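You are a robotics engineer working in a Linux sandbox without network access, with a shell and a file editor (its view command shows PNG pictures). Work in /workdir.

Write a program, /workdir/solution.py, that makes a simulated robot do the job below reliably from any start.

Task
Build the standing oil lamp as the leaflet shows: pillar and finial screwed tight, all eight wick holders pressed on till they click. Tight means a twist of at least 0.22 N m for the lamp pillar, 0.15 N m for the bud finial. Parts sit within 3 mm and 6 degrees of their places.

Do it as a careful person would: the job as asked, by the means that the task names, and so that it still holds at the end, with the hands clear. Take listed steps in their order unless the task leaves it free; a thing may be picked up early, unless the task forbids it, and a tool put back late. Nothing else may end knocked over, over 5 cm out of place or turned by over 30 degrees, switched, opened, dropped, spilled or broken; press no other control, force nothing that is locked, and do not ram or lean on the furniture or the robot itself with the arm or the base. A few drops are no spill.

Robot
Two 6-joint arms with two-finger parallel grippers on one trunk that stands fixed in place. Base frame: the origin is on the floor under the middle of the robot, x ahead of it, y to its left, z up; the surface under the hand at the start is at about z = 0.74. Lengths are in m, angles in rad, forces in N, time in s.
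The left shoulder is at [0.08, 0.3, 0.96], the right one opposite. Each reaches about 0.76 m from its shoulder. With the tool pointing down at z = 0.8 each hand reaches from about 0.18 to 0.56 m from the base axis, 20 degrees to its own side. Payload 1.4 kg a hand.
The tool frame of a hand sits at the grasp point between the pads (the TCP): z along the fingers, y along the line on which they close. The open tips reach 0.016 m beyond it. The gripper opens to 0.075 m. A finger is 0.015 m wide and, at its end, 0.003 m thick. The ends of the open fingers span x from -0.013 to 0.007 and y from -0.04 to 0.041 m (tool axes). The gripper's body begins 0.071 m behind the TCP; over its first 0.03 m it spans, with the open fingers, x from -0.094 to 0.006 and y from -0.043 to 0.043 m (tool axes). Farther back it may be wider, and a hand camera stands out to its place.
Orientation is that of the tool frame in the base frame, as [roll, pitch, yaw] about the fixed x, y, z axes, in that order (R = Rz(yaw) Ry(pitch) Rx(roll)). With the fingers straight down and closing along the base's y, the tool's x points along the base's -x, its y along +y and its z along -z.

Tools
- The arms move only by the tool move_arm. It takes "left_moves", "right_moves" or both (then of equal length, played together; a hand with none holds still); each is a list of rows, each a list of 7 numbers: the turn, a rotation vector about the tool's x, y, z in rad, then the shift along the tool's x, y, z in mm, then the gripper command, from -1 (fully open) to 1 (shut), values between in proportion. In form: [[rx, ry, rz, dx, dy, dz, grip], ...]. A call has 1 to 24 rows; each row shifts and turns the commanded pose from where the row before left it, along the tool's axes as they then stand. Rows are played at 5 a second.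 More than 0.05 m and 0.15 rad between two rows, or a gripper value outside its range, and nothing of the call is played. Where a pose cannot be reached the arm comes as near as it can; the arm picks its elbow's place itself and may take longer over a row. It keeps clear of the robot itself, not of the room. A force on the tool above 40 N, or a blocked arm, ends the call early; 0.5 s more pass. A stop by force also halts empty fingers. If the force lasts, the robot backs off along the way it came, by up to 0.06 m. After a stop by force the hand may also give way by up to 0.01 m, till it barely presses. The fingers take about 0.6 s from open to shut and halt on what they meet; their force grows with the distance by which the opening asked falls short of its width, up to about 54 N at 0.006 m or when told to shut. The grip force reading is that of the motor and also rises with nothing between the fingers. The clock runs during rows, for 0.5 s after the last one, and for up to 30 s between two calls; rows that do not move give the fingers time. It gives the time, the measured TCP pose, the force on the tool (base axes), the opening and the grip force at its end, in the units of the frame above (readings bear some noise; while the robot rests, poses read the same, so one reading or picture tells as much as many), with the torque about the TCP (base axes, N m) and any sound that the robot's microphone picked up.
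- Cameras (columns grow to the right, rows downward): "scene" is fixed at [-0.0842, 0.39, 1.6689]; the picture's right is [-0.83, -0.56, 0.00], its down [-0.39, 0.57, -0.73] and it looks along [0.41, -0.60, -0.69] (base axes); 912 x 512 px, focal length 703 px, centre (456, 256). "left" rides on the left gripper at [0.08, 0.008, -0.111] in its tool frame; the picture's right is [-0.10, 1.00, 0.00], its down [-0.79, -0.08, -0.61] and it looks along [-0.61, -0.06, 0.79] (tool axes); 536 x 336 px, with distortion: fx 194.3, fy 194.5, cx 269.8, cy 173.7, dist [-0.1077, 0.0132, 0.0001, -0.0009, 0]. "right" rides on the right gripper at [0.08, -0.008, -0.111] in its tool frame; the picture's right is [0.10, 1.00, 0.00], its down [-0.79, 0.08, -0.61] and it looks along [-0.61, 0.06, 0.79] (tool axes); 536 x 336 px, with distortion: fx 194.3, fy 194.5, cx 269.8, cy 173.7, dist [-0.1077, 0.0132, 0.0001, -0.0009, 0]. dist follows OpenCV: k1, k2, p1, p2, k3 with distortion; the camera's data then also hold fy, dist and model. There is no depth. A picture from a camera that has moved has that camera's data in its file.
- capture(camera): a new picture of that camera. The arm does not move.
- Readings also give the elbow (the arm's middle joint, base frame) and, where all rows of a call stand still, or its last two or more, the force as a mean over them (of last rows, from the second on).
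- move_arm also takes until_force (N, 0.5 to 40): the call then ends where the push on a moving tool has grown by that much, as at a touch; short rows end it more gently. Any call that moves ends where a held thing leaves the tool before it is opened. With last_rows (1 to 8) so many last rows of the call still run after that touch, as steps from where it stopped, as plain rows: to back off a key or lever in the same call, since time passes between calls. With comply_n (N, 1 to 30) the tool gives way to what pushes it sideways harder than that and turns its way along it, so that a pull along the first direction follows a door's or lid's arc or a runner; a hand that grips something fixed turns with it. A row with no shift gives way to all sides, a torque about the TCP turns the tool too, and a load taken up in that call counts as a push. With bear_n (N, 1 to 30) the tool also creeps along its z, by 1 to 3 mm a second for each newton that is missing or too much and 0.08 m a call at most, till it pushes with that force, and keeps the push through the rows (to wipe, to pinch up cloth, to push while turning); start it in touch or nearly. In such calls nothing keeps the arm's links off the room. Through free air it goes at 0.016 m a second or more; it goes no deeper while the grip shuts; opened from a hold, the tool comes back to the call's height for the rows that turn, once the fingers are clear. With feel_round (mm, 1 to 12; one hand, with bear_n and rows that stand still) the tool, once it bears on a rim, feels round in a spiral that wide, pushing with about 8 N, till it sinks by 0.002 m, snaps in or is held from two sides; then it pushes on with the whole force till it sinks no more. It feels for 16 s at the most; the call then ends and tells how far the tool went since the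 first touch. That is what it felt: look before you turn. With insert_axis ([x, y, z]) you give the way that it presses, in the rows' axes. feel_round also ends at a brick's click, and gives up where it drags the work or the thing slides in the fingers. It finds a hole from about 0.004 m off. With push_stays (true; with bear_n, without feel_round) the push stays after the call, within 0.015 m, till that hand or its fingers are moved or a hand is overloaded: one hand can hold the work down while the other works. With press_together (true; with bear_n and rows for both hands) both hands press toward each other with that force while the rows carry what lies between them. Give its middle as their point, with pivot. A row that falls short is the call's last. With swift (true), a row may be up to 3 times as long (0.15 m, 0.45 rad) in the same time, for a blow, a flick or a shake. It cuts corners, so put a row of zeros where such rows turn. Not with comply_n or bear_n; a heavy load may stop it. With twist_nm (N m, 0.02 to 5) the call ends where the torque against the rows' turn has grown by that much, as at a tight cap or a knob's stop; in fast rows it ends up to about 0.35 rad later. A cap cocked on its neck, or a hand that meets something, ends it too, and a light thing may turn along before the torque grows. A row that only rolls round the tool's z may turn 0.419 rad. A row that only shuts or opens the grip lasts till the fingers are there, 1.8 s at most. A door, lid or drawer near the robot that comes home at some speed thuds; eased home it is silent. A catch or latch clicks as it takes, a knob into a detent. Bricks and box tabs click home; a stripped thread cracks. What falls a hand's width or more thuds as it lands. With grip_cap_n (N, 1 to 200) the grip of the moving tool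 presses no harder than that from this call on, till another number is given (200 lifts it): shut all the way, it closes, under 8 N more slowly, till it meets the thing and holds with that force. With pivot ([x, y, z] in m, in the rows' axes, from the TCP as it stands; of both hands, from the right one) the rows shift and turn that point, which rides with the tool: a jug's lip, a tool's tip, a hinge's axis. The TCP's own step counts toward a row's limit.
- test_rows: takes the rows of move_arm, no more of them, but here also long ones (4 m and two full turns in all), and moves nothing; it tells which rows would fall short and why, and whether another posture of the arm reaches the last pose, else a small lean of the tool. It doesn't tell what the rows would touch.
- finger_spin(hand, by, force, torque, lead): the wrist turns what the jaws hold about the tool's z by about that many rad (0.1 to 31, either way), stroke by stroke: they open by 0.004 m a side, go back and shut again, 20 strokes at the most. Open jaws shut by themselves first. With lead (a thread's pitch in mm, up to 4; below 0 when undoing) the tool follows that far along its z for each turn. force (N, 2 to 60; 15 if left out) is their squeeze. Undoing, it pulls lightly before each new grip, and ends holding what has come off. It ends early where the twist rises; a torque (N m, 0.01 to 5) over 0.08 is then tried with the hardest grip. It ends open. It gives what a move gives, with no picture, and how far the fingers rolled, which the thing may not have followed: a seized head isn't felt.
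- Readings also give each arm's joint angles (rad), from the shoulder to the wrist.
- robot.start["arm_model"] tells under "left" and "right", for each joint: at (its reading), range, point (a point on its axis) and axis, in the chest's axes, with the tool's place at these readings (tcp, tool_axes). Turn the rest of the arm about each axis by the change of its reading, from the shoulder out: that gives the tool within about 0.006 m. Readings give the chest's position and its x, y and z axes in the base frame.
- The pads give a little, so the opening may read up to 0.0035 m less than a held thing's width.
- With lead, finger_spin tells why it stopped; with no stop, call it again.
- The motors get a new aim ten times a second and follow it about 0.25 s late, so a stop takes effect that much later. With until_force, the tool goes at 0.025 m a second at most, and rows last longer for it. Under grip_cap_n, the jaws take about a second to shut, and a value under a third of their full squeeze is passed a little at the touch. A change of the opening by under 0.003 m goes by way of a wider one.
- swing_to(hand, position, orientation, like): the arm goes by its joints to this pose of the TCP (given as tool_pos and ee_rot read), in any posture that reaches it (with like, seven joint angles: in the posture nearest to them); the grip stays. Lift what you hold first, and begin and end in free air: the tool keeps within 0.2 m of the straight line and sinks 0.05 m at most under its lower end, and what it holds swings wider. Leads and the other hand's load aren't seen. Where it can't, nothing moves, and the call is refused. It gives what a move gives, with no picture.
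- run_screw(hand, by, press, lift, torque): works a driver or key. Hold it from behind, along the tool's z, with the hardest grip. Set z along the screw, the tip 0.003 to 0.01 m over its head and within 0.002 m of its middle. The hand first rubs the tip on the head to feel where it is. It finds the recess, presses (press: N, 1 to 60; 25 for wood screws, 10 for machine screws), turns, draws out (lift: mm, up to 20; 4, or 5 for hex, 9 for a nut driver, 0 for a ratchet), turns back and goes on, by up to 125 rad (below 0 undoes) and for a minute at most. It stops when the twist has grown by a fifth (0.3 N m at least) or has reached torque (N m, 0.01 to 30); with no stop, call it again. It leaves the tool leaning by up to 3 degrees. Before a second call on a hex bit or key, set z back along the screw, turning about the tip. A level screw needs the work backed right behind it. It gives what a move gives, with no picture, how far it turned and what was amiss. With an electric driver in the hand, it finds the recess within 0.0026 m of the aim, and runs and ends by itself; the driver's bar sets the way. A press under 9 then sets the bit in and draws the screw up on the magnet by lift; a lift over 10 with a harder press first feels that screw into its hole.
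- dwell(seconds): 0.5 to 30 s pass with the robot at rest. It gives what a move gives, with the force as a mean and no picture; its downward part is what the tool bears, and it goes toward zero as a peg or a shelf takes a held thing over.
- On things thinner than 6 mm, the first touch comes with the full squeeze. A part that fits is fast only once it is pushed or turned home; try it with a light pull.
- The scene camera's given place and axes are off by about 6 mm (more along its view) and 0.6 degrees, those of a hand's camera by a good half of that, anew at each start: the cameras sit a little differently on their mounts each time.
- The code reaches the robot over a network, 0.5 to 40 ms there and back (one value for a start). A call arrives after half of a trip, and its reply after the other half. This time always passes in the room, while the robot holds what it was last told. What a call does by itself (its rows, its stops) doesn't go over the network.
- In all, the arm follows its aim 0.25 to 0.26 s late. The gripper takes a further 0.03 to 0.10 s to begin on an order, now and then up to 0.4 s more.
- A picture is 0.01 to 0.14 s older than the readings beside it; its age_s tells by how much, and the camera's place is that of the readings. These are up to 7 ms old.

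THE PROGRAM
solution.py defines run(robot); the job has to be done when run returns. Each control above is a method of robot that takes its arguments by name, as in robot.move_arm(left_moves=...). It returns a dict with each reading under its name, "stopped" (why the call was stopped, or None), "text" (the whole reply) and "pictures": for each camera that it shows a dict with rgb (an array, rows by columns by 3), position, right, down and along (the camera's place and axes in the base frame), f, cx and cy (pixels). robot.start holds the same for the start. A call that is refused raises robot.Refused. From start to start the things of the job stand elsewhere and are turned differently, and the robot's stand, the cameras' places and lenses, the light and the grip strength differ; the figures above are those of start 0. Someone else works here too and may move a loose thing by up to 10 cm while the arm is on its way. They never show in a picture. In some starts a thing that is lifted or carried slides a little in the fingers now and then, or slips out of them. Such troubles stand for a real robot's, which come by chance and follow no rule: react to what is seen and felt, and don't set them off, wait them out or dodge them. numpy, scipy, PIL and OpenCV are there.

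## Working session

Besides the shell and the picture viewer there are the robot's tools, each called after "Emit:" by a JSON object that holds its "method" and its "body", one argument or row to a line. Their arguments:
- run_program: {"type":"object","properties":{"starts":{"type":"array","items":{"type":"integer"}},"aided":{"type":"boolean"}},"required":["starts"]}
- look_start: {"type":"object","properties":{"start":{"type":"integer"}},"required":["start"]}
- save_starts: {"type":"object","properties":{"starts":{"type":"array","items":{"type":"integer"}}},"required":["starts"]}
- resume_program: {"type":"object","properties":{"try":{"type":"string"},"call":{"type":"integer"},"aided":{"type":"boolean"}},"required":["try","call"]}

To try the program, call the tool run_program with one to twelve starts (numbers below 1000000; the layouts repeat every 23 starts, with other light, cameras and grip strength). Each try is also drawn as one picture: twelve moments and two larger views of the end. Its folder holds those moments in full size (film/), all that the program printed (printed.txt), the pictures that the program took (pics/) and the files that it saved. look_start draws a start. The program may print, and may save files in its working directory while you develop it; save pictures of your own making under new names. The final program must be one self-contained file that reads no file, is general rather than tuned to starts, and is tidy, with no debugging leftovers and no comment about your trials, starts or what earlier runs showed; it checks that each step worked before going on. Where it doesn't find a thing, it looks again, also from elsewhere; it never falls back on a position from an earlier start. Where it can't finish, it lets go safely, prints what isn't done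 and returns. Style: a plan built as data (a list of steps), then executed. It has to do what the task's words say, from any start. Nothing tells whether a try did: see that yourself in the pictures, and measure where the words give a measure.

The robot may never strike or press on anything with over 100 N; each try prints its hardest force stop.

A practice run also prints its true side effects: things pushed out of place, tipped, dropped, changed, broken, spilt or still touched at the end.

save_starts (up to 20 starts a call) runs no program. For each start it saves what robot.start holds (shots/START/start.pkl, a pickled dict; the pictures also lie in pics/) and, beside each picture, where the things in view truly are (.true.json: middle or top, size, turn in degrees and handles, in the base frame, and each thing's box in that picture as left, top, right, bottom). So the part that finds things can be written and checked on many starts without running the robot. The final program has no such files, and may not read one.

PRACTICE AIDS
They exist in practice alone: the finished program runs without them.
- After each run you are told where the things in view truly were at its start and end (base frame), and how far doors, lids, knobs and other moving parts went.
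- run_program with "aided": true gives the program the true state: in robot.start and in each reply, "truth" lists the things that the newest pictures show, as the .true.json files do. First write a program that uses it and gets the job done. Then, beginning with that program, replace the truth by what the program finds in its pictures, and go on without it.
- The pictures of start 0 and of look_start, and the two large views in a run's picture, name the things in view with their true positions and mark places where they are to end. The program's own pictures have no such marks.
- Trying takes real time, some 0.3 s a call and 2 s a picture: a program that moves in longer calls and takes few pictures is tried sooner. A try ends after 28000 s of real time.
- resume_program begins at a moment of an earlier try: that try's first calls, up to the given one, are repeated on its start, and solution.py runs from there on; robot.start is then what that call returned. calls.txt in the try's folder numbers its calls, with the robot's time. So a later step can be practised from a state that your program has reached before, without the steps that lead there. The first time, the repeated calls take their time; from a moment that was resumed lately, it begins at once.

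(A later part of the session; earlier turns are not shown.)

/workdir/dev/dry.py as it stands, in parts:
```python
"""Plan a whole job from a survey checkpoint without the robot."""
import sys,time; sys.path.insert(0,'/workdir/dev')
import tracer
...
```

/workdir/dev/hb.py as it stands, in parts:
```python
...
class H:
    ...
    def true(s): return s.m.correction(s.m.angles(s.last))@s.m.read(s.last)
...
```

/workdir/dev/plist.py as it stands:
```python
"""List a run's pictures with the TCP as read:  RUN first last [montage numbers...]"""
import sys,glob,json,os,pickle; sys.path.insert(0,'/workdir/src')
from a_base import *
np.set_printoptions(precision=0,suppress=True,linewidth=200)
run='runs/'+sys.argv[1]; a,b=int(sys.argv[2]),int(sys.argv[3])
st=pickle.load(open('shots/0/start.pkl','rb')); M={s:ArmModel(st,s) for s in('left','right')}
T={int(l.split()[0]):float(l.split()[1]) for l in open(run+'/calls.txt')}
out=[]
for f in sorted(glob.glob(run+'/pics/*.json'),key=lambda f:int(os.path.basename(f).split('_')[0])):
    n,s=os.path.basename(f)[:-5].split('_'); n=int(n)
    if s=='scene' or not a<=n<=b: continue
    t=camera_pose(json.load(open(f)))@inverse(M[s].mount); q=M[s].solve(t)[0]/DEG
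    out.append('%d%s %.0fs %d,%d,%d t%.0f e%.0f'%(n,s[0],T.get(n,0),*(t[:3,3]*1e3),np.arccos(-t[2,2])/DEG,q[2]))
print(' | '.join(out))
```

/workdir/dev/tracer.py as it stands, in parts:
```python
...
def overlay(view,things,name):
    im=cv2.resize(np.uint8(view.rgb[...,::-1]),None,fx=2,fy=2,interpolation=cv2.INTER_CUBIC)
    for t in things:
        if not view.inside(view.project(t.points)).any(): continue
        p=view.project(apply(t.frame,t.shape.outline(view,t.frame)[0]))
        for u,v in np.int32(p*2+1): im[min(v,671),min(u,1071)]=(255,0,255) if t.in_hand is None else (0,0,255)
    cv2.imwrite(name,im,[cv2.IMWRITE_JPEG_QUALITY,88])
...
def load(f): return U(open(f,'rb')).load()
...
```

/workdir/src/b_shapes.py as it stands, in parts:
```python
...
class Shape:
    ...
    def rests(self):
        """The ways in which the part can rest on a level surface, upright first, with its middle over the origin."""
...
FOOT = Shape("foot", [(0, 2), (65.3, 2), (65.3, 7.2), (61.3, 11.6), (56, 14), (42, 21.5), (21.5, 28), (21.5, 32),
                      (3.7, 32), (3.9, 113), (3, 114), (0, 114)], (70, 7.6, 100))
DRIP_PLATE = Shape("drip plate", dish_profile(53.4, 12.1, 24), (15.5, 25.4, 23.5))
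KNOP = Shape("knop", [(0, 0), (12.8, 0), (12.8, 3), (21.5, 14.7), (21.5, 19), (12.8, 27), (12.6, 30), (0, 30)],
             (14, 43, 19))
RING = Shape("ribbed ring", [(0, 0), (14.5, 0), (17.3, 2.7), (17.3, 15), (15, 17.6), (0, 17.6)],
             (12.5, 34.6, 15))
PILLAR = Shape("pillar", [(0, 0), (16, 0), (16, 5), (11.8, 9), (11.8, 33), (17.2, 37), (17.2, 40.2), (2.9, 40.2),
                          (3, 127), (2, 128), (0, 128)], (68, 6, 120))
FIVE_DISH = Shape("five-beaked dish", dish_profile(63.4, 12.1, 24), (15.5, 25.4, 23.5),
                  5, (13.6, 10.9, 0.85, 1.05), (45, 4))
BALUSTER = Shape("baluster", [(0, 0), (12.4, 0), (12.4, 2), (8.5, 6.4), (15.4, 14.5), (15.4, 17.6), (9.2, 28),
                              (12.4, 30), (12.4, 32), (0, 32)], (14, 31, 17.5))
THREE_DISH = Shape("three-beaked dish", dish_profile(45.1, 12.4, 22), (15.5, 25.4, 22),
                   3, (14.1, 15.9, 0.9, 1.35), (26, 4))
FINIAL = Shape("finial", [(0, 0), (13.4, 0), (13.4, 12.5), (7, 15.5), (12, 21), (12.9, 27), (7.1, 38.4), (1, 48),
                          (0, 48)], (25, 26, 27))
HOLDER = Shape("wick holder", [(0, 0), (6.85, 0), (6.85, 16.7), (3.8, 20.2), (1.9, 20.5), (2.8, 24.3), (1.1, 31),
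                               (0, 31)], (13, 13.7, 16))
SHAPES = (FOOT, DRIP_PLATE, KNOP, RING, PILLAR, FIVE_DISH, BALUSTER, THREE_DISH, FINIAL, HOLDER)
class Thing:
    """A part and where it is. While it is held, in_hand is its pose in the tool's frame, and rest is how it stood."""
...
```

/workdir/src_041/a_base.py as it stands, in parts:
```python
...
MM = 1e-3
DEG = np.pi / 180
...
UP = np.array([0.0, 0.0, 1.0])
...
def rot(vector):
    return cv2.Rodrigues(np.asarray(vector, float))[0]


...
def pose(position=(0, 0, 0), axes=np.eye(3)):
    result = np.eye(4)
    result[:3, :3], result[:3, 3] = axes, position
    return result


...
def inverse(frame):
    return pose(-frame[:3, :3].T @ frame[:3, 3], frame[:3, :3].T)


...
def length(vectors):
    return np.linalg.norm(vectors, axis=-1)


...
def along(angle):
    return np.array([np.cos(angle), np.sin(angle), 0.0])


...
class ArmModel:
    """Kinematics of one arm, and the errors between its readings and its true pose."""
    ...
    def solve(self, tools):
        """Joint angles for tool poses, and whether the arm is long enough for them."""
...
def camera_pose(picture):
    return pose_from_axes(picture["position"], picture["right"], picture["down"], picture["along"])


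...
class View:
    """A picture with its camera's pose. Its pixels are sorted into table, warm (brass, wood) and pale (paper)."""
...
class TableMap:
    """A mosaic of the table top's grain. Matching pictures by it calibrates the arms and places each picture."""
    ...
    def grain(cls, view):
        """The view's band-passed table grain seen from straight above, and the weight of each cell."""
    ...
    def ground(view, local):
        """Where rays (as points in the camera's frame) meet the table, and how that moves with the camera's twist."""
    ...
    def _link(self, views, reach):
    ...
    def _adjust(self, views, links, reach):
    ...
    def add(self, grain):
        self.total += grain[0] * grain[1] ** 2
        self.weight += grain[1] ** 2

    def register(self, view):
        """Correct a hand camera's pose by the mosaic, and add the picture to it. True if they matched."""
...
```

View /workdir/view/t.png

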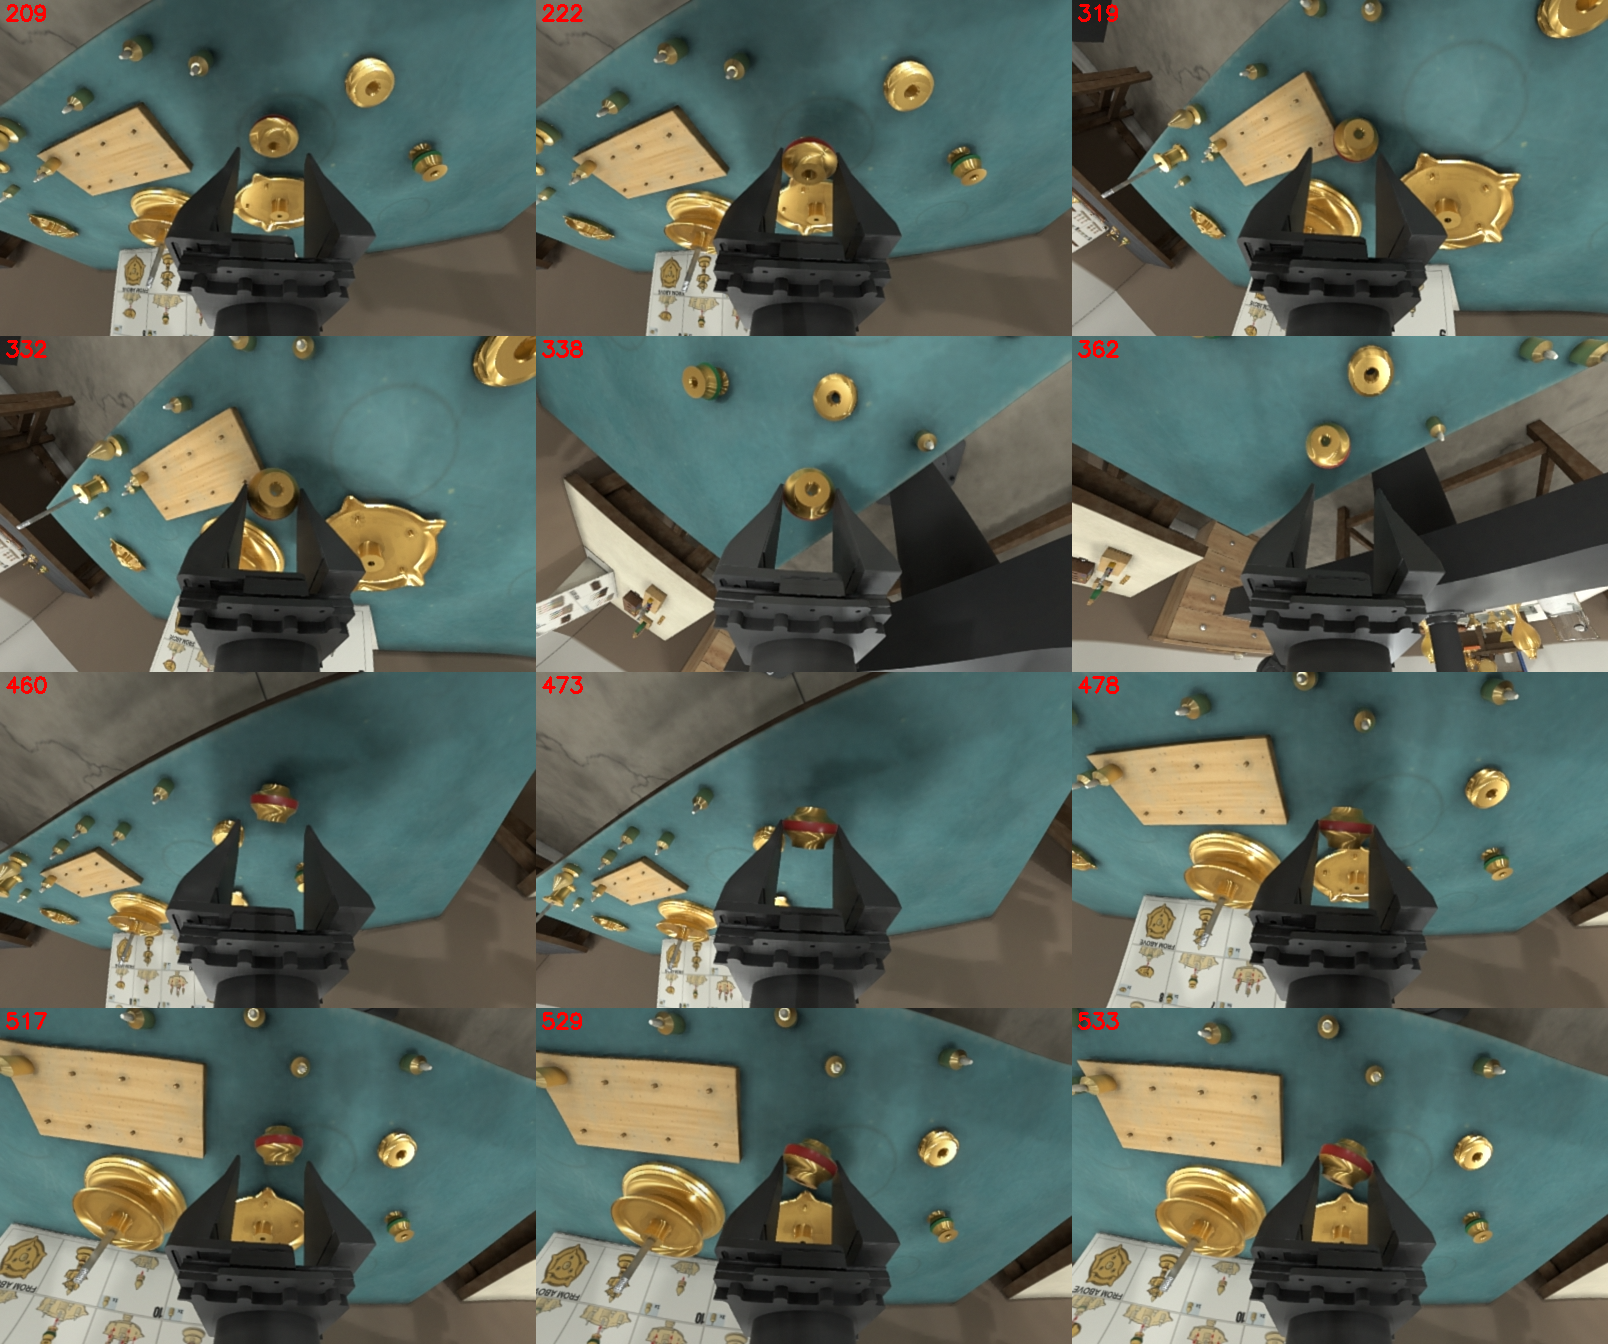

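```bash
cd /workdir; for s in 238 241; do echo == $s; grep capture runs/041_start$s/calls.txt | awk '{printf $1" "}'; echo; ls runs/041_start$s/pics | grep png | sed 's/_.*//' | sort -n | awk '{printf $1+0" "}'; echo; done; ls -la --time-style=full-iso runs/041_start238 runs/041_start238/pics | sed -n '1,14p;340,360p'; ls runs | tail -8; grep -c capture runs/040_start0/calls.txt; ls runs/040_start0/pics | wc -l; ps aux | grep -c python
```

```text
== 238
5 8 12 15 18 21 25 28 31 35 38 42 45 49 53 56 60 63 66 70 74 77 80 84 87 91 99 113 117 123 166 170 173 181 193 202 205 208 211 214 217 220 223 226 229 232 235 238 241 244 248 251 255 258 261 264 268 272 276 282 295 300 322 326 332 336 339 342 345 348 352 355 358 361 364 367 370 373 376 379 382 386 389 392 395 399 403 407 415 428 433 459 463 469 481 485 514 518 525 539 544 565 569 574 577 580 583 586 589 592 596 599 602 605 608 611 614 617 620 623 626 629 633 636 639 643 647 653 667 671 695 698 705 717 720 738 742 749 761 765 783 787 794 806 809 829 832 835 839 842 845 848 851 855 858 861 864 868 871 875 879 882 885 888 892 895 898 903 907 
0 0 0 7 10 15 19 22 26 31 34 38 42 46 51 54 59 64 67 72 76 79 84 89 93 97 101 105 109 119 134 139 145 192 197 200 209 222 232 235 238 241 245 248 251 254 257 261 264 267 271 274 277 281 284 289 292 295 298 303 308 312 319 332 338 362 366 372 376 380 383 386 389 393 396 399 402 406 409 412 415 418 421 424 428 432 435 438 442 447 451 460 473 478 506 510 517 529 533 563 567 575 589 594 616 620 625 628 631 634 637 640 643 647 650 653 657 660 663 666 669 672 675 678 681 685 688 691 696 700 706 720 725 749 752 760 772 775 794 798 805 817 822 840 844 852 864 867 887 890 893 897 900 903 907 910 914 917 920 923 927 930 934 938 941 944 947 951 954 957 963 967 
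== 241
5 8 11 14 17 20 24 28 32 36 39 42 45 48 51 54 57 60 64 67 70 73 76 79 83 86 90 94 98 102 105 108 112 115 118 122 126 129 132 135 139 142 145 149 153 157 161 164 168 172 179 197 200 206 224 282 286 290 296 308 311 318 336 401 436 441 445 451 454 457 460 464 467 470 474 477 480 484 487 490 493 497 500 504 507 510 513 517 520 524 527 533 545 548 555 579 625 629 633 641 656 660 669 686 710 721 724 727 730 733 736 740 743 746 749 752 757 762 767 773 778 783 789 795 801 806 810 824 834 838 842 845 849 852 856 859 863 866 870 875 880 885 890 895 900 905 911 917 922 925 939 967 985 1004 1007 1011 1014 1017 1020 1024 1027 1030 1033 1036 1041 1046 1051 1056 1061 1066 1072 1077 1082 1088 1091 1105 1130 1149 1152 1155 1158 1161 1164 1168 1172 1176 1179 1182 1187 1192 1197 1202 1207 1213 1218 1223 1228 1234 1237 1251 1278 
0 0 0 7 10 14 17 21 24 29 33 38 43 47 51 54 58 61 65 68 72 76 80 83 87 91 94 99 102 107 112 116 121 124 127 132 135 138 143 147 151 154 157 162 165 168 173 177 181 186 189 194 198 206 225 228 234 253 315 319 323 330 342 345 353 371 439 475 481 485 491 494 497 501 505 508 511 515 518 521 525 529 532 535 539 542 546 549 552 555 560 563 567 571 577 589 592 599 624 671 675 679 688 703 707 716 734 758 770 773 776 779 782 785 789 792 795 798 802 807 812 817 823 828 833 840 846 852 857 861 876 886 890 894 897 901 905 909 912 916 919 923 928 933 938 943 949 954 959 965 971 976 979 994 1022 1041 1061 1064 1068 1071 1074 1077 1081 1084 1087 1090 1093 1098 1103 1108 1113 1119 1124 1130 1135 1140 1146 1149 1164 1189 1208 1212 1215 1218 1221 1224 1228 1232 1236 1239 1242 1247 1252 1257 1262 1267 1273 1279 1284 1289 1295 1298 1312 1340 
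runs/041_start238:
total 1696
drwxr-xr-x   4 agent agent    4096 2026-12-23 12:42:51.878238279 +0000 .
drwxr-xr-x 102 agent agent    4096 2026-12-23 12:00:55.226146298 +0000 ..
-rw-r--r--   1 agent agent   19080 1970-01-01 00:00:00.000000000 +0000 calls.txt
drwxr-xr-x   2 agent agent    4096 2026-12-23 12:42:51.562238268 +0000 film
-rw-r--r--   1 agent agent 1570414 1970-01-01 00:00:00.000000000 +0000 film.png
drwxr-xr-x   2 agent agent   12288 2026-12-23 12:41:28.961165088 +0000 pics
-rw-r--r--   1 agent agent     925 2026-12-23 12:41:33.382235411 +0000 printed.txt
-rw-r--r--   1 agent agent  113668 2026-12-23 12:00:55.231772199 +0000 solution.py

runs/041_start238/pics:
total 40952
drwxr-xr-x 2 agent agent  12288 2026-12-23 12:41:28.961165088 +0000 .
-rw-r--r-- 1 agent agent    278 1970-01-01 00:00:00.000000000 +0000 934_left.json
-rw-r--r-- 1 agent agent 231571 1970-01-01 00:00:00.000000000 +0000 934_left.png
-rw-r--r-- 1 agent agent    274 1970-01-01 00:00:00.000000000 +0000 938_left.json
-rw-r--r-- 1 agent agent 228959 1970-01-01 00:00:00.000000000 +0000 938_left.png
-rw-r--r-- 1 agent agent    275 1970-01-01 00:00:00.000000000 +0000 941_left.json
-rw-r--r-- 1 agent agent 236132 1970-01-01 00:00:00.000000000 +0000 941_left.png
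-rw-r--r-- 1 agent agent    278 1970-01-01 00:00:00.000000000 +0000 944_left.json
-rw-r--r-- 1 agent agent 228571 1970-01-01 00:00:00.000000000 +0000 944_left.png
-rw-r--r-- 1 agent agent    277 1970-01-01 00:00:00.000000000 +0000 947_left.json
-rw-r--r-- 1 agent agent 241481 1970-01-01 00:00:00.000000000 +0000 947_left.png
-rw-r--r-- 1 agent agent    278 1970-01-01 00:00:00.000000000 +0000 951_left.json
-rw-r--r-- 1 agent agent 234876 1970-01-01 00:00:00.000000000 +0000 951_left.png
-rw-r--r-- 1 agent agent    278 1970-01-01 00:00:00.000000000 +0000 954_left.json
-rw-r--r-- 1 agent agent 225269 1970-01-01 00:00:00.000000000 +0000 954_left.png
-rw-r--r-- 1 agent agent    276 1970-01-01 00:00:00.000000000 +0000 957_left.json
-rw-r--r-- 1 agent agent 229346 1970-01-01 00:00:00.000000000 +0000 957_left.png
-rw-r--r-- 1 agent agent    281 1970-01-01 00:00:00.000000000 +0000 963_right.json
-rw-r--r-- 1 agent agent 225661 1970-01-01 00:00:00.000000000 +0000 963_right.png
-rw-r--r-- 1 agent agent    281 1970-01-01 00:00:00.000000000 +0000 967_right.json
-rw-r--r-- 1 agent agent 237544 1970-01-01 00:00:00.000000000 +0000 967_right.png
040_start43
040_start7
041_start235
041_start238
041_start239
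041_start240
041_start241
041_start243
195
396
2
```

```bash
cd /workdir; cat > dev/crop.py <<'EOF'
import sys,glob,cv2,numpy as np
run='runs/'+sys.argv[1]; ims=[]
for n in sys.argv[2:]:
    im=cv2.imread(glob.glob(run+'/pics/%03d_*.png'%int(n))[0])[60:220,190:350]; im=cv2.resize(im,None,fx=1.6,fy=1.6,interpolation=cv2.INTER_CUBIC); cv2.putText(im,n,(5,20),0,.7,(0,0,255),2); ims.append(im)
while len(ims)%6: ims.append(ims[0]*0)
cv2.imwrite('view/t.png',np.vstack([np.hstack(ims[i:i+6]) for i in range(0,len(ims),6)]))
EOF
python3 dev/crop.py 041_start238 197 200 308 312 319 332 362 366 447 451 506 510 563 567 575 589 616 620 696 700 706 720 749 752 760 772 794 798 805 817 840 844 852 864 963 967; OMP_NUM_THREADS=1 python3 - <<'EOF'
import sys; sys.path.insert(0,'src')
from i_build import *
for s in SHAPES: print(s.name,[round(np.arccos(r[2,2])/DEG) for r in s.rests()])
EOF
```

```text
foot [0]
drip plate [0]
knop [0, 59, 90, 129, 180]
ribbed ring [0, 90, 180]
pillar [0, 88, 180]
five-beaked dish [0]
baluster [0, 78, 90, 102, 180]
three-beaked dish [0]
finial [0, 92]
wick holder [0, 90]
```

View /workdir/view/t.png

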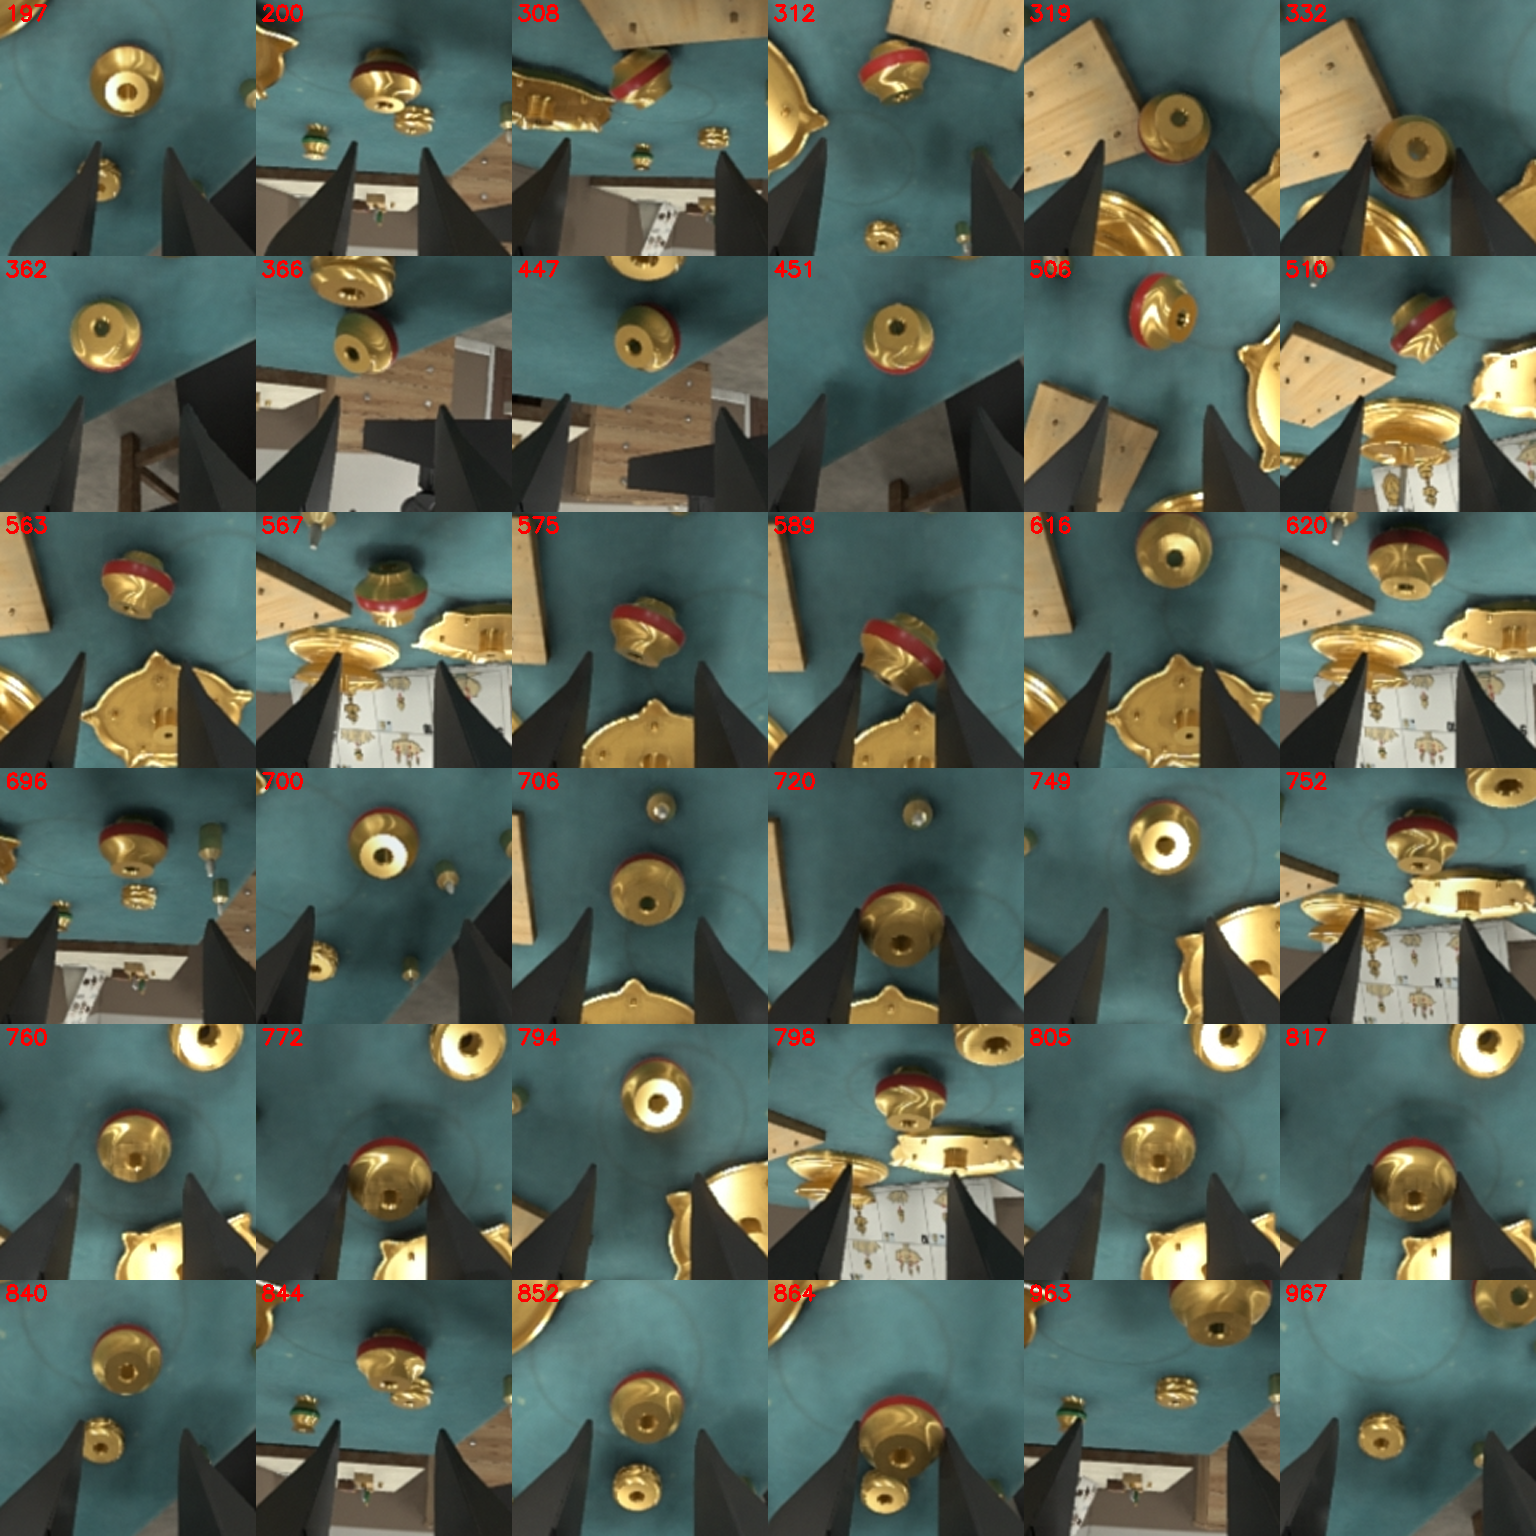

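```bash
cd /workdir; python3 dev/mont.py 041_start241 707 716 734 758 876 994 1022 1041 1164 1189 1312 1340; sed -n '669,722p' runs/041_start241/calls.txt | awk '{printf $1":"$2" "substr($4,1,1)"; "}'; export OMP_NUM_THREADS=1; echo; python3 dev/plist.py 041_start241 1300 1400; python3 dev/plist.py 041_start241 130 640 | tr '|' '\n' | awk '$3!~/,(9[0-9][0-9]|10[0-9][0-9])$/' | tr '\n' '|'
```

```text
669:817.9 c; 670:819.3 m; 671:820.2 m; 672:821.2 m; 673:822.1 m; 674:823.2 m; 675:824.1 m; 676:825.1 m; 677:826.0 m; 678:827.0 m; 679:828.0 m; 680:828.9 m; 681:829.8 m; 682:830.7 m; 683:832.1 m; 684:833.2 m; 685:833.9 m; 686:833.9 c; 687:835.3 m; 688:836.3 m; 689:837.3 m; 690:838.2 m; 691:839.1 m; 692:840.1 m; 693:841.0 m; 694:841.9 m; 695:842.9 m; 696:843.8 m; 697:844.7 m; 698:845.6 m; 699:846.6 m; 700:847.5 m; 701:848.4 m; 702:849.4 m; 703:850.5 m; 704:855.9 m; 705:857.4 m; 706:859.3 m; 707:860.4 m; 708:862.5 m; 709:863.2 m; 710:863.2 c; 711:865.9 m; 712:866.6 m; 713:868.4 m; 714:872.9 m; 715:874.8 m; 716:875.9 m; 717:877.7 m; 718:881.6 m; 719:882.9 m; 720:883.6 m; 721:883.7 c; 722:886.7 m; 
1312r 0s 496,-162,910 t46 e76 | 1340r 0s 510,-159,903 t46 e74
 194r 291s 569,-282,835 t8 e55 | 198r 298s 547,-364,827 t55 e67 | 206r 304s 566,-319,803 t15 e62 | 225r 322s 570,-322,800 t14 e59 | 234r 331s 527,-157,897 t17 e60 | 315r 419s 573,-142,857 t18 e42 | 319r 422s 406,-5,813 t15 e76 | 323r 425s 353,40,825 t35 e90 | 330r 432s 375,30,804 t21 e92 | 342r 444s 372,30,798 t21 e93 | 475r 592s 518,-154,890 t19 e70 | 481r 599s 295,43,819 t8 e95 | 485r 604s 324,-3,816 t46 e116 | 567r 714s 412,51,816 t7 e62 | 571r 718s 355,88,810 t44 e74 | 577r 725s 397,75,802 t6 e67 | 589r 735s 393,77,798 t6 e67 | 592r 738s 524,-158,899 t5 e60 | 599r 746s 532,-155,898 t6 e60 |
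```

View /workdir/view/t.png

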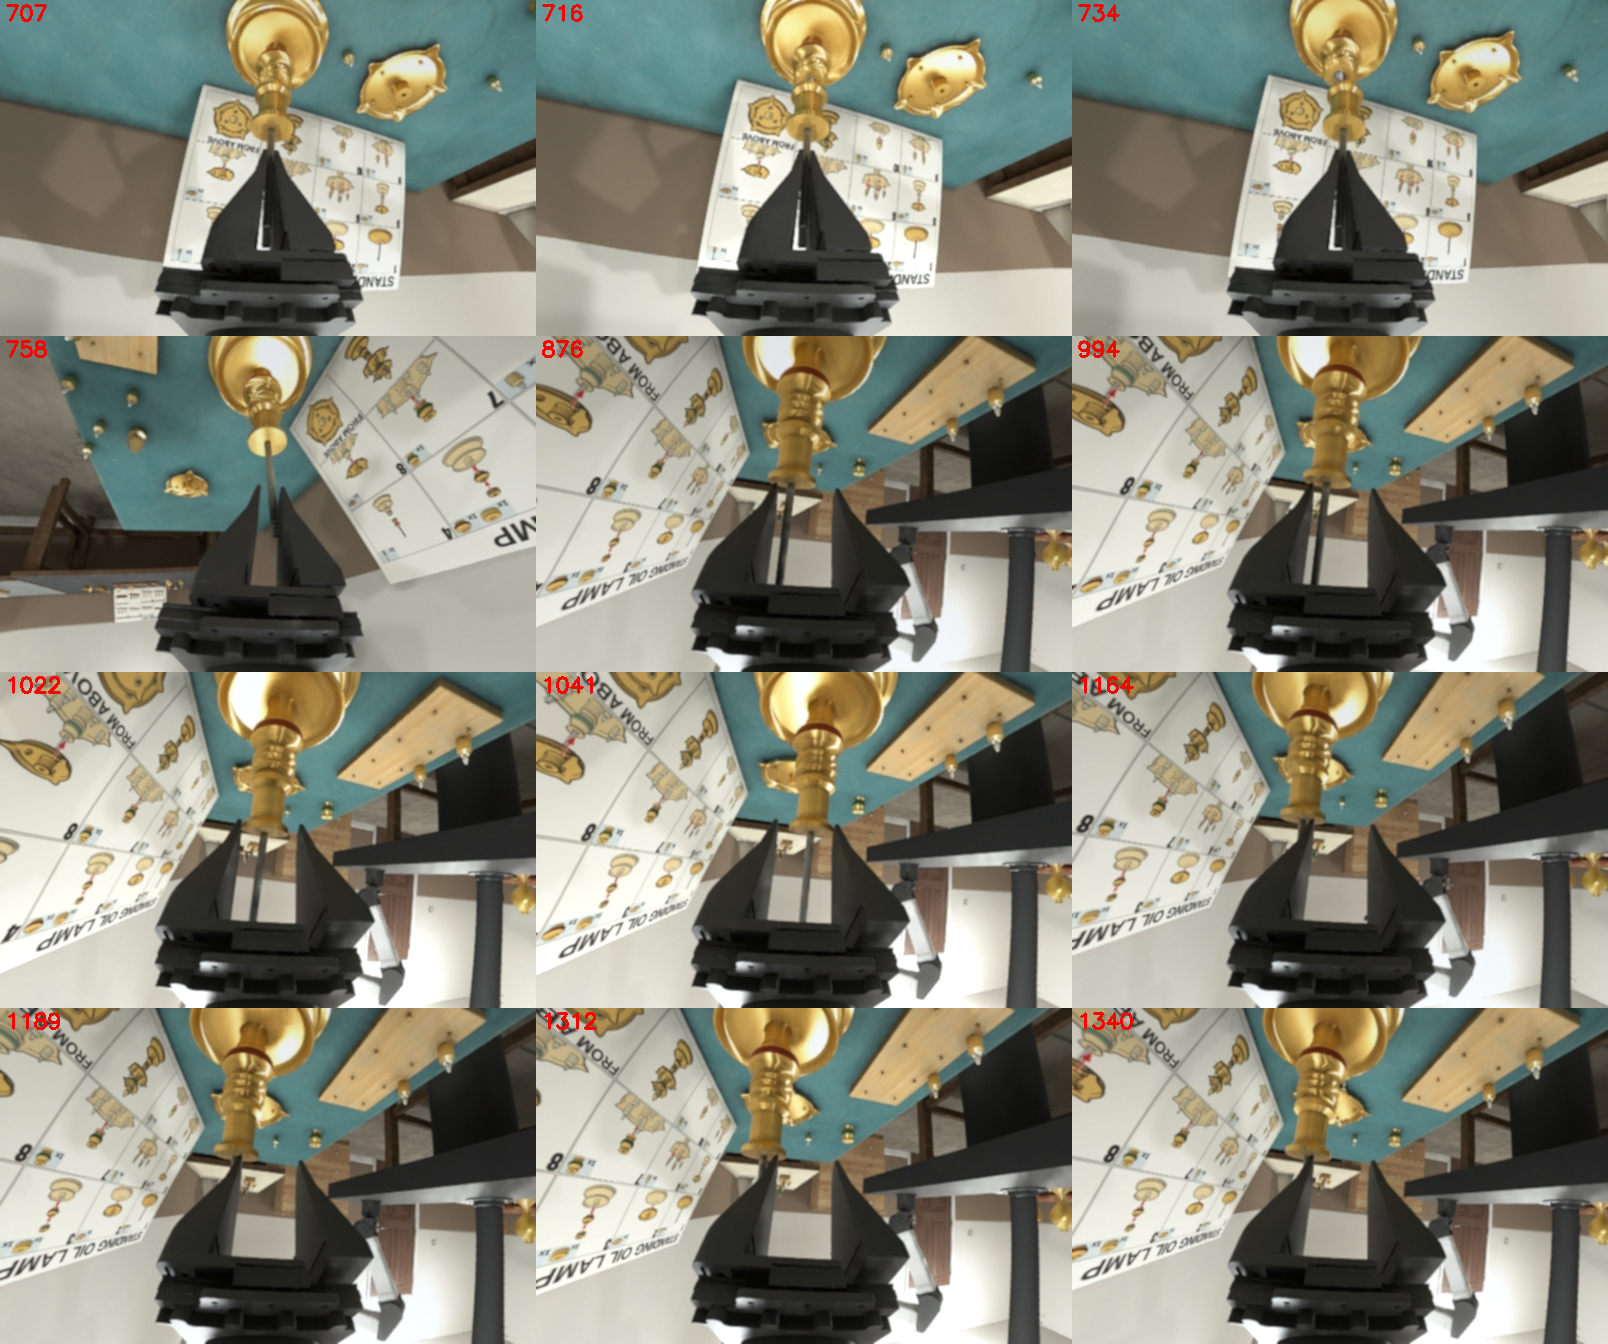

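Emit:
{"method": "save_starts", "body": {
  "starts": [235,238,239,240,241,243]
}}

```text
shots/235: start.pkl, pics/000_scene.true.json, pics/000_right.true.json, pics/000_left.true.json
shots/238: start.pkl, pics/000_scene.true.json, pics/000_right.true.json, pics/000_left.true.json
shots/239: start.pkl, pics/000_scene.true.json, pics/000_right.true.json, pics/000_left.true.json
shots/240: start.pkl, pics/000_scene.true.json, pics/000_right.true.json, pics/000_left.true.json
shots/241: start.pkl, pics/000_scene.true.json, pics/000_right.true.json, pics/000_left.true.json
shots/243: start.pkl, pics/000_scene.true.json, pics/000_right.true.json, pics/000_left.true.json
```

```bash
cd /workdir; ls dev; export OMP_NUM_THREADS=1; python3 dev/plist.py 041_start239 1330 1800 | tr '|' '\n' | awk '$3!~/,(9[0-9][0-9]|10[0-9][0-9])$/' | tr '\n' '|'; echo; python3 dev/plist.py 041_start243 1400 2200 | tr '|' '\n' | awk '$3!~/,(9[0-9][0-9]|10[0-9][0-9])$/' | tr '\n' '|'
```

```text
__pycache__
brd.py
build.py
cal.py
cmp.py
crop.py
d1.py
d2.py
drift.py
dry.py
ed.py
errors0.pkl
errors8.pkl
feas.py
fing.py
fit1.py
four.py
fr1.py
fr2.py
fr3.py
hb.py
held.py
idn.py
jt.py
kin.py
lay.py
lying.py
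lying2.py
lying3.py
map0.pkl
mem.py
mkviews.py
mont.py
mv.sh
objs.pkl
ovs.py
pecks.py
pins.py
plist.py
plot.py
pose_baluster.pkl
pose_drip.pkl
pose_finial.pkl
pose_five.pkl
pose_foot.pkl
pose_holder.pkl
pose_knop.pkl
pose_pillar.pkl
pose_ring.pkl
pose_three.pkl
prof.py
prof2.py
prof3.py
prof4.py
rb.py
rel.py
rel2.py
sfm.py
show.py
slides.py
sol_041.py
sv.py
t1.py
t10.py
t11.py
t12.py
t13.py
t14.py
t15.py
t2.py
t3.py
t4.py
t5.py
t6.py
t7.py
t8.py
t9.py
tab.py
tight.py
tips.py
tour.py
tr2.py
tr3.py
tr4.py
tracer.py
trunk.py
views0.pkl
views8.pkl
vw.py
wrapper.py
xp.py
 1395r 1921s 751,-254,830 t55 e33 | 1399r 1928s 723,-208,847 t55 e35 | 1402r 1932s 724,-209,849 t55 e35 | 1406r 1936s 751,-256,830 t55 e33 | 1410r 1940s 752,-255,831 t56 e33 | 1414r 1946s 722,-210,848 t54 e33 | 1491r 2055s 748,-252,831 t55 e34 | 1495r 2060s 722,-207,851 t55 e35 | 1498r 2063s 722,-209,851 t55 e35 | 1502r 2067s 750,-255,831 t55 e34 | 1505r 2071s 750,-255,830 t55 e34 | 1509r 2074s 725,-208,851 t55 e32 | 1585r 2182s 747,-254,830 t55 e36 | 1588r 2186s 722,-207,847 t55 e36 | 1591r 2189s 724,-209,853 t55 e35 | 1594r 2194s 749,-256,829 t55 e35 | 1597r 2196s 754,-255,837 t56 e33 | 1601r 2201s 723,-209,851 t55 e34 | 1678r 0s 749,-254,831 t55 e34 | 1682r 0s 723,-208,849 t55 e35 | 1685r 0s 724,-210,850 t55 e35 | 1689r 0s 749,-256,827 t55 e35 | 1692r 0s 748,-256,823 t55 e35 | 1696r 0s 725,-209,848 t55 e33|
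1401r 1938s 417,12,809 t35 e104 | 1404r 1941s 405,36,810 t35 e92 | 1410r 1949s 422,27,803 t51 e120 | 1424r 1962s 425,32,808 t52 e119 | 1428r 1966s 324,53,803 t52 e126 | 1450l 1989s 336,92,809 t46 e126 | 1454l 1994s 317,46,816 t7 e108 | 1460l 2002s 336,59,798 t33 e126 | 1473l 2052s 336,59,796 t33 e127 | 1540r 2156s 406,-137,798 t45 e115 | 1543r 2158s 400,-92,808 t6 e95 | 1550r 2172s 402,-104,790 t51 e143 | 1562r 2192s 400,-103,787 t51 e144 | 1566r 2198s 287,100,795 t26 e75 | 1589l 2237s 285,91,819 t17 e123 | 1593l 2244s 297,139,803 t56 e137 | 1599l 2253s 293,93,797 t37 e133 | 1611l 2275s 293,94,794 t37 e133 | 1647r 2320s 713,-166,795 t55 e55 | 1651r 2324s 713,-132,797 t55 e37 | 1655r 2330s 743,-149,799 t58 e42 | 1750r 2457s 715,-172,813 t55 e54 | 1753r 2461s 674,-98,841 t55 e51 | 1757r 2466s 710,-115,815 t55 e30 | 1761r 2469s 742,-158,792 t55 e28 | 1765r 2473s 717,-170,809 t54 e52 | 1769r 2481s 677,-96,840 t55 e50 | 1846r 2588s 716,-172,813 t55 e53 | 1850r 2595s 674,-100,840 t55 e53 | 1854r 2598s 710,-113,814 t55 e27 | 1858r 2602s 722,-190,806 t54 e27 | 1862r 2610s 716,-171,809 t54 e52 | 1866r 2627s 677,-98,839 t55 e50 | 1940r 2722s 735,-157,790 t55 e36 | 1944r 2727s 703,-113,813 t55 e39 | 1947r 2730s 705,-111,818 t55 e38 | 1951r 2733s 733,-158,789 t55 e38 | 1954r 2737s 733,-156,790 t55 e38 | 1958r 2758s 700,-110,810 t55 e41 | 2034r 0s 717,-170,813 t55 e52 | 2038r 0s 673,-100,839 t55 e53 | 2042r 0s 712,-115,814 t55 e28 | 2046r 0s 714,-173,809 t54 e53 | 2049r 0s 719,-169,815 t55 e52 | 2053r 0s 675,-96,838 t55 e51|
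```

```bash
cd /workdir; cat > dev/recal.py <<'EOF'
"""Replay a run's calibration from its pictures."""
import sys,glob,json,os,pickle,time; sys.path.insert(0,'/workdir/src')
from i_build import *
np.set_printoptions(precision=1,suppress=True,linewidth=200)
def models(start):
    st=pickle.load(open('/workdir/shots/%d/start.pkl'%start,'rb')); return st,{s:ArmModel(st,s) for s in('right','left')}
def files(run):
    fs=[(int(os.path.basename(f).split('_')[0]),os.path.basename(f)[:-5].split('_')[1],f) for f in glob.glob('/workdir/runs/'+run+'/pics/*.json')]
    return sorted(f for f in fs if f[0])
def view(entry,M,gap=.075):
    n,s,f=entry; p=json.load(open(f)); p['rgb']=cv2.imread(f[:-4]+'png')[...,::-1]
    q=M[s].solve(camera_pose(p)@inverse(M[s].mount))[0]
    v=View(p,M[s],{s+'_joint angles':np.insert(q,2,0),s+'_finger_gap':gap}); v.n=n; return v
def tour(run,M):
    fs=files(run); k=next(i for i in range(1,len(fs)) if fs[i][1]=='right' and fs[i-1][1]=='left' or i>=22)
    return [view(f,M) for f in fs[:k]]
if __name__=='__main__':
    run=sys.argv[1]; st,M=models(int(run.split('start')[1])); V=tour(run,M); T=TableMap()
    out=[]
    for reach in (0.04, 0.025, 0.01, 0.004, 0.003):
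        L=T._link(V,reach); a=T._adjust(V,L,reach)
        out.append('%d/%d'%(a,sum(len(l[4]) for l in L)))
    per=np.zeros(len(V),int); kinds={}
    for i,j,a,b,s in L:
        ok=np.sum(length(T.ground(V[i],a)[0]-T.ground(V[j],b)[0])<MM); per[i]+=ok; per[j]+=ok
        k=V[i].arm.side[0]+V[j].arm.side[0]; kinds[k]=kinds.get(k,0)+int(ok)
    print(run,len(V),out,kinds,per)
    for s in M: print('  ',s,M[s].errors[:9]/DEG,M[s].errors[9:12]/MM,M[s].errors[18:20]/DEG,M[s].errors[20:]/MM)
    pickle.dump({s:M[s].errors for s in M},open('/tmp/err_%s.pkl'%run,'wb'))
EOF
export OMP_NUM_THREADS=1; time (for s in 235 238 239 240 241 243; do python3 dev/recal.py 041_start$s > /tmp/rc$s.txt 2>&1 & if [ $s = 238 -o $s = 240 ]; then wait; fi; done; wait); cat /tmp/rc*.txt
```

```text
041_start235 22 ['3149/4595', '4438/5607', '4286/5369', '4390/5505', '4439/5511'] {'rr': 1655, 'lr': 998, 'll': 1779} [249 331 254 412 259 516 234 608 940 246 259 302 278 113 405 455 725 622 445 540 425 246]
   right [ 0.5 -0.4  0.6  0.1  0.8 -4.5 -0.1  0.1 -0.1] [ 4.5 -0.1 -0.6] [ 0.2 -0.5] [-0.5  3.8 -2.2]
   left [-0.3  0.3  0.3  1.9  0.3 -2.4  0.   0.2  0.2] [ 0.8 -2.4 -2.4] [-0. -1.] [ 0.5 -3.8 -3.5]
041_start238 22 ['4559/5818', '4971/5982', '5171/6138', '5075/6036', '5067/5996'] {'rr': 1893, 'lr': 1718, 'll': 1452} [ 248  294  196  358  222  752  643 1068 1187  337  199  356  169   28  313  353  915  681  532  724  427  124]
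   right [-0.5 -0.1  0.2  0.5 -0.1 -0.9 -0.  -0.1 -0. ] [-1.9  2.1 -8.6] [-0.  -0.9] [ 0.1  0.5 -2.8]
   left [-0.4  0.6 -0.1 -0.5 -2.7 -1.2 -0.  -0.2 -0.2] [ 0.2  4.1 -4.6] [ 0.3 -1.2] [-0.1 -0.5 -1.4]
041_start239 22 ['2712/3600', '3056/3857', '3071/3778', '3156/3903', '3190/3904'] {'rr': 654, 'lr': 210, 'll': 2325} [ 37   0  43 142 143 214 206 310 224 159  40 617 664 458 239 552 727 120  66 541 407 469]
   right [-0.6  0.6  0.1  0.7  0.5 -1.  -0.2 -0.1 -0. ] [-2.2  2.7 -1.7] [-0.  -0.9] [ 1.   0.7 -1.6]
   left [ 0.9  0.5  0.  -1.1  0.1  1.6 -0.  -0.1 -0.2] [ 1.8  0.3 -3.1] [-0.1 -1.2] [-1.  -0.7 -1.9]
041_start240 22 ['5632/7058', '6218/7539', '6108/7326', '6207/7403', '6223/7405'] {'rr': 3078, 'lr': 212, 'll': 2930} [676 681 589 574 788 891 223 155 683 536 572 762 771 655 455 821 863  99 143 511 418 574]
   right [-0.1  0.2  1.4 -2.1  1.2  1.8 -0.  -0.1 -0.1] [-0.3  2.7  6. ] [ 0.1 -1.3] [ 0.  -0.4  0. ]
   left [-0.   0.2 -0.  -1.3 -1.4  1.5 -0.2  0.2  0. ] [ 3.8 -0.5 -5.8] [ 0.  -1.2] [-0.   0.4 -2.8]
041_start241 22 ['3451/4705', '4476/6008', '4468/5920', '4512/5968', '4535/5928'] {'rr': 1680, 'lr': 206, 'll': 2651} [304 373 439 540 378 391  61 101 387 294 298 533 710 263 613 656 752 303 195 611 471 401]
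   right [-1.5 -0.9  0.6  5.1  0.6 -3.1 -0.   0.  -0. ] [0.5 1.8 4.5] [-0.   0.3] [ 2.   1.6 -5.7]
   left [ 1.3 -0.1  0.7 -0.  -0.8  1.7  0.1  0.1  0.1] [0.3 0.4 3.7] [ 0.  -0.5] [-2.  -1.6 -0.5]
041_start243 22 ['2384/3316', '2884/3791', '3027/3813', '3039/3727', '3043/3707'] {'rr': 439, 'lr': 239, 'll': 2363} [ 15   3  15  71  90 176 127 248 241 109  22 637 671 438 268 526 743 146 111 546 422 457]
   right [ 0.4 -0.5  1.   0.2  0.2 -2.3 -0.4  0.1 -0. ] [ 3.7  2.  -3.1] [-0.  -0.6] [-0.3  2.1 -1.6]
   left [-0.1  0.4  0.7  1.1  0.9  5.4 -0.1 -0.1 -0.1] [ 0.4  1.2 -5.6] [ 0.  -1.4] [ 0.3 -2.1 -2.8]
real	2m17.782s
user	3m57.606s
sys	0m2.743s
```

```bash
cd /workdir; cat > dev/ovt.py <<'EOF'
"""Overlay true start places on a run's pictures:  RUN n..."""
import sys; sys.path.insert(0,'/workdir/dev')
from recal import *
import tracer
NAMES={'foot':FOOT,'drip':DRIP_PLATE,'knop':KNOP,'ring':RING,'five':FIVE_DISH,'balu':BALUSTER,'three':THREE_DISH,'pillar':PILLAR,'finial':FINIAL,'holder':HOLDER}
def truth(start):
    t=json.load(open('/workdir/shots/%d/pics/000_scene.true.json'%start)); t=t if isinstance(t,list) else t.get('things',t.get('truth'))
    out=[]
    for x in t:
        sh=next((s for k,s in NAMES.items() if k in x['name']),None)
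        if sh is None: continue
        m=np.array(x['middle']); z=.752 if m[2]-sh.height/2>.747 else .74; yaw=x['yaw']*DEG
        if sh.beaks: m=m-along(yaw)*(.0065 if sh is FIVE_DISH else .007)
        out.append(Thing(sh,pose((*m[:2],z),rot(UP*yaw))))
    return out
if __name__=='__main__':
    run=sys.argv[1]; start=int(run.split('start')[1]); st,M=models(start)
    for s,e in pickle.load(open('/tmp/err_%s.pkl'%run,'rb')).items(): M[s].errors=e
    T=TableMap(); V=tour(run,M)
    for v in V[:1]: T.add(T.grain(v))
    for v in V[1:]: T.register(v) or T.add(T.grain(v))
    things=truth(start); ims=[]
    for n in sys.argv[2:]:
        v=view(next(f for f in files(run) if f[0]==int(n)),M); ok=T.register(v)
        tracer.overlay(v,things,'/tmp/o.jpg'); im=cv2.resize(cv2.imread('/tmp/o.jpg'),None,fx=.75,fy=.75,interpolation=cv2.INTER_AREA)
        cv2.putText(im,'%s %s'%(n,ok),(5,20),0,.7,(0,0,255),2); ims.append(im); print(n,ok,v.q/DEG,'slack',v.slack/DEG*10)
    if len(ims)%2: ims.append(0*ims[0])
    cv2.imwrite('view/t.png',np.vstack([np.hstack(ims[i:i+2]) for i in range(0,len(ims),2)]))
EOF
export OMP_NUM_THREADS=1; head -c 500 shots/241/pics/000_scene.true.json; python3 dev/ovt.py 041_start241 112 116 121 758 876 1164; python3 dev/plist.py 041_start241 85 125
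```

```text
{"time_s": 0.0, "things": [{"name": "oil lamp foot", "centre": [0.531, -0.164, 0.797], "size": [0.13, 0.13, 0.114], "yaw": -89.0, "tilt": 0, "foot_top_z": [0.74, 0.854], "box": [416, 154, 484, 217]}, {"name": "drip plate", "centre": [0.572, -0.32, 0.752], "size": [0.106, 0.106, 0.024], "yaw": -89.0, "tilt": 0, "foot_top_z": [0.74, 0.764], "box": [469, 98, 523, 146]}, {"name": "pot-shaped knop", "centre": [0.386, 0.013, 0.755], "size": [0.043, 0.043, 0.03], "yaw": -99.0, "tilt": 0, "foot_top_z": 87l 144s 184,448,1018 t20 e115 | 91r 152s 541,-197,885 t7 e57 | 94r 153s 501,-118,880 t54 e69 | 99r 161s 568,-307,841 t34 e50 | 102r 162s 562,-385,817 t15 e44 | 107r 169s 330,-300,966 t13 e110 | 112r 174s 295,-469,981 t30 e117 | 116r 180s 343,-432,916 t16 e114 | 121r 185s 397,-330,1014 t39 e112 | 124r 192s 398,-238,917 t20 e110Traceback (most recent call last):
  File "/workdir/dev/ovt.py", line 22, in <module>
    things=truth(start); ims=[]
  File "/workdir/dev/ovt.py", line 12, in truth
    m=np.array(x['middle']); z=.752 if m[2]-sh.height/2>.747 else .74; yaw=x['yaw']*DEG
               ~^^^^^^^^^^
KeyError: 'middle'
```

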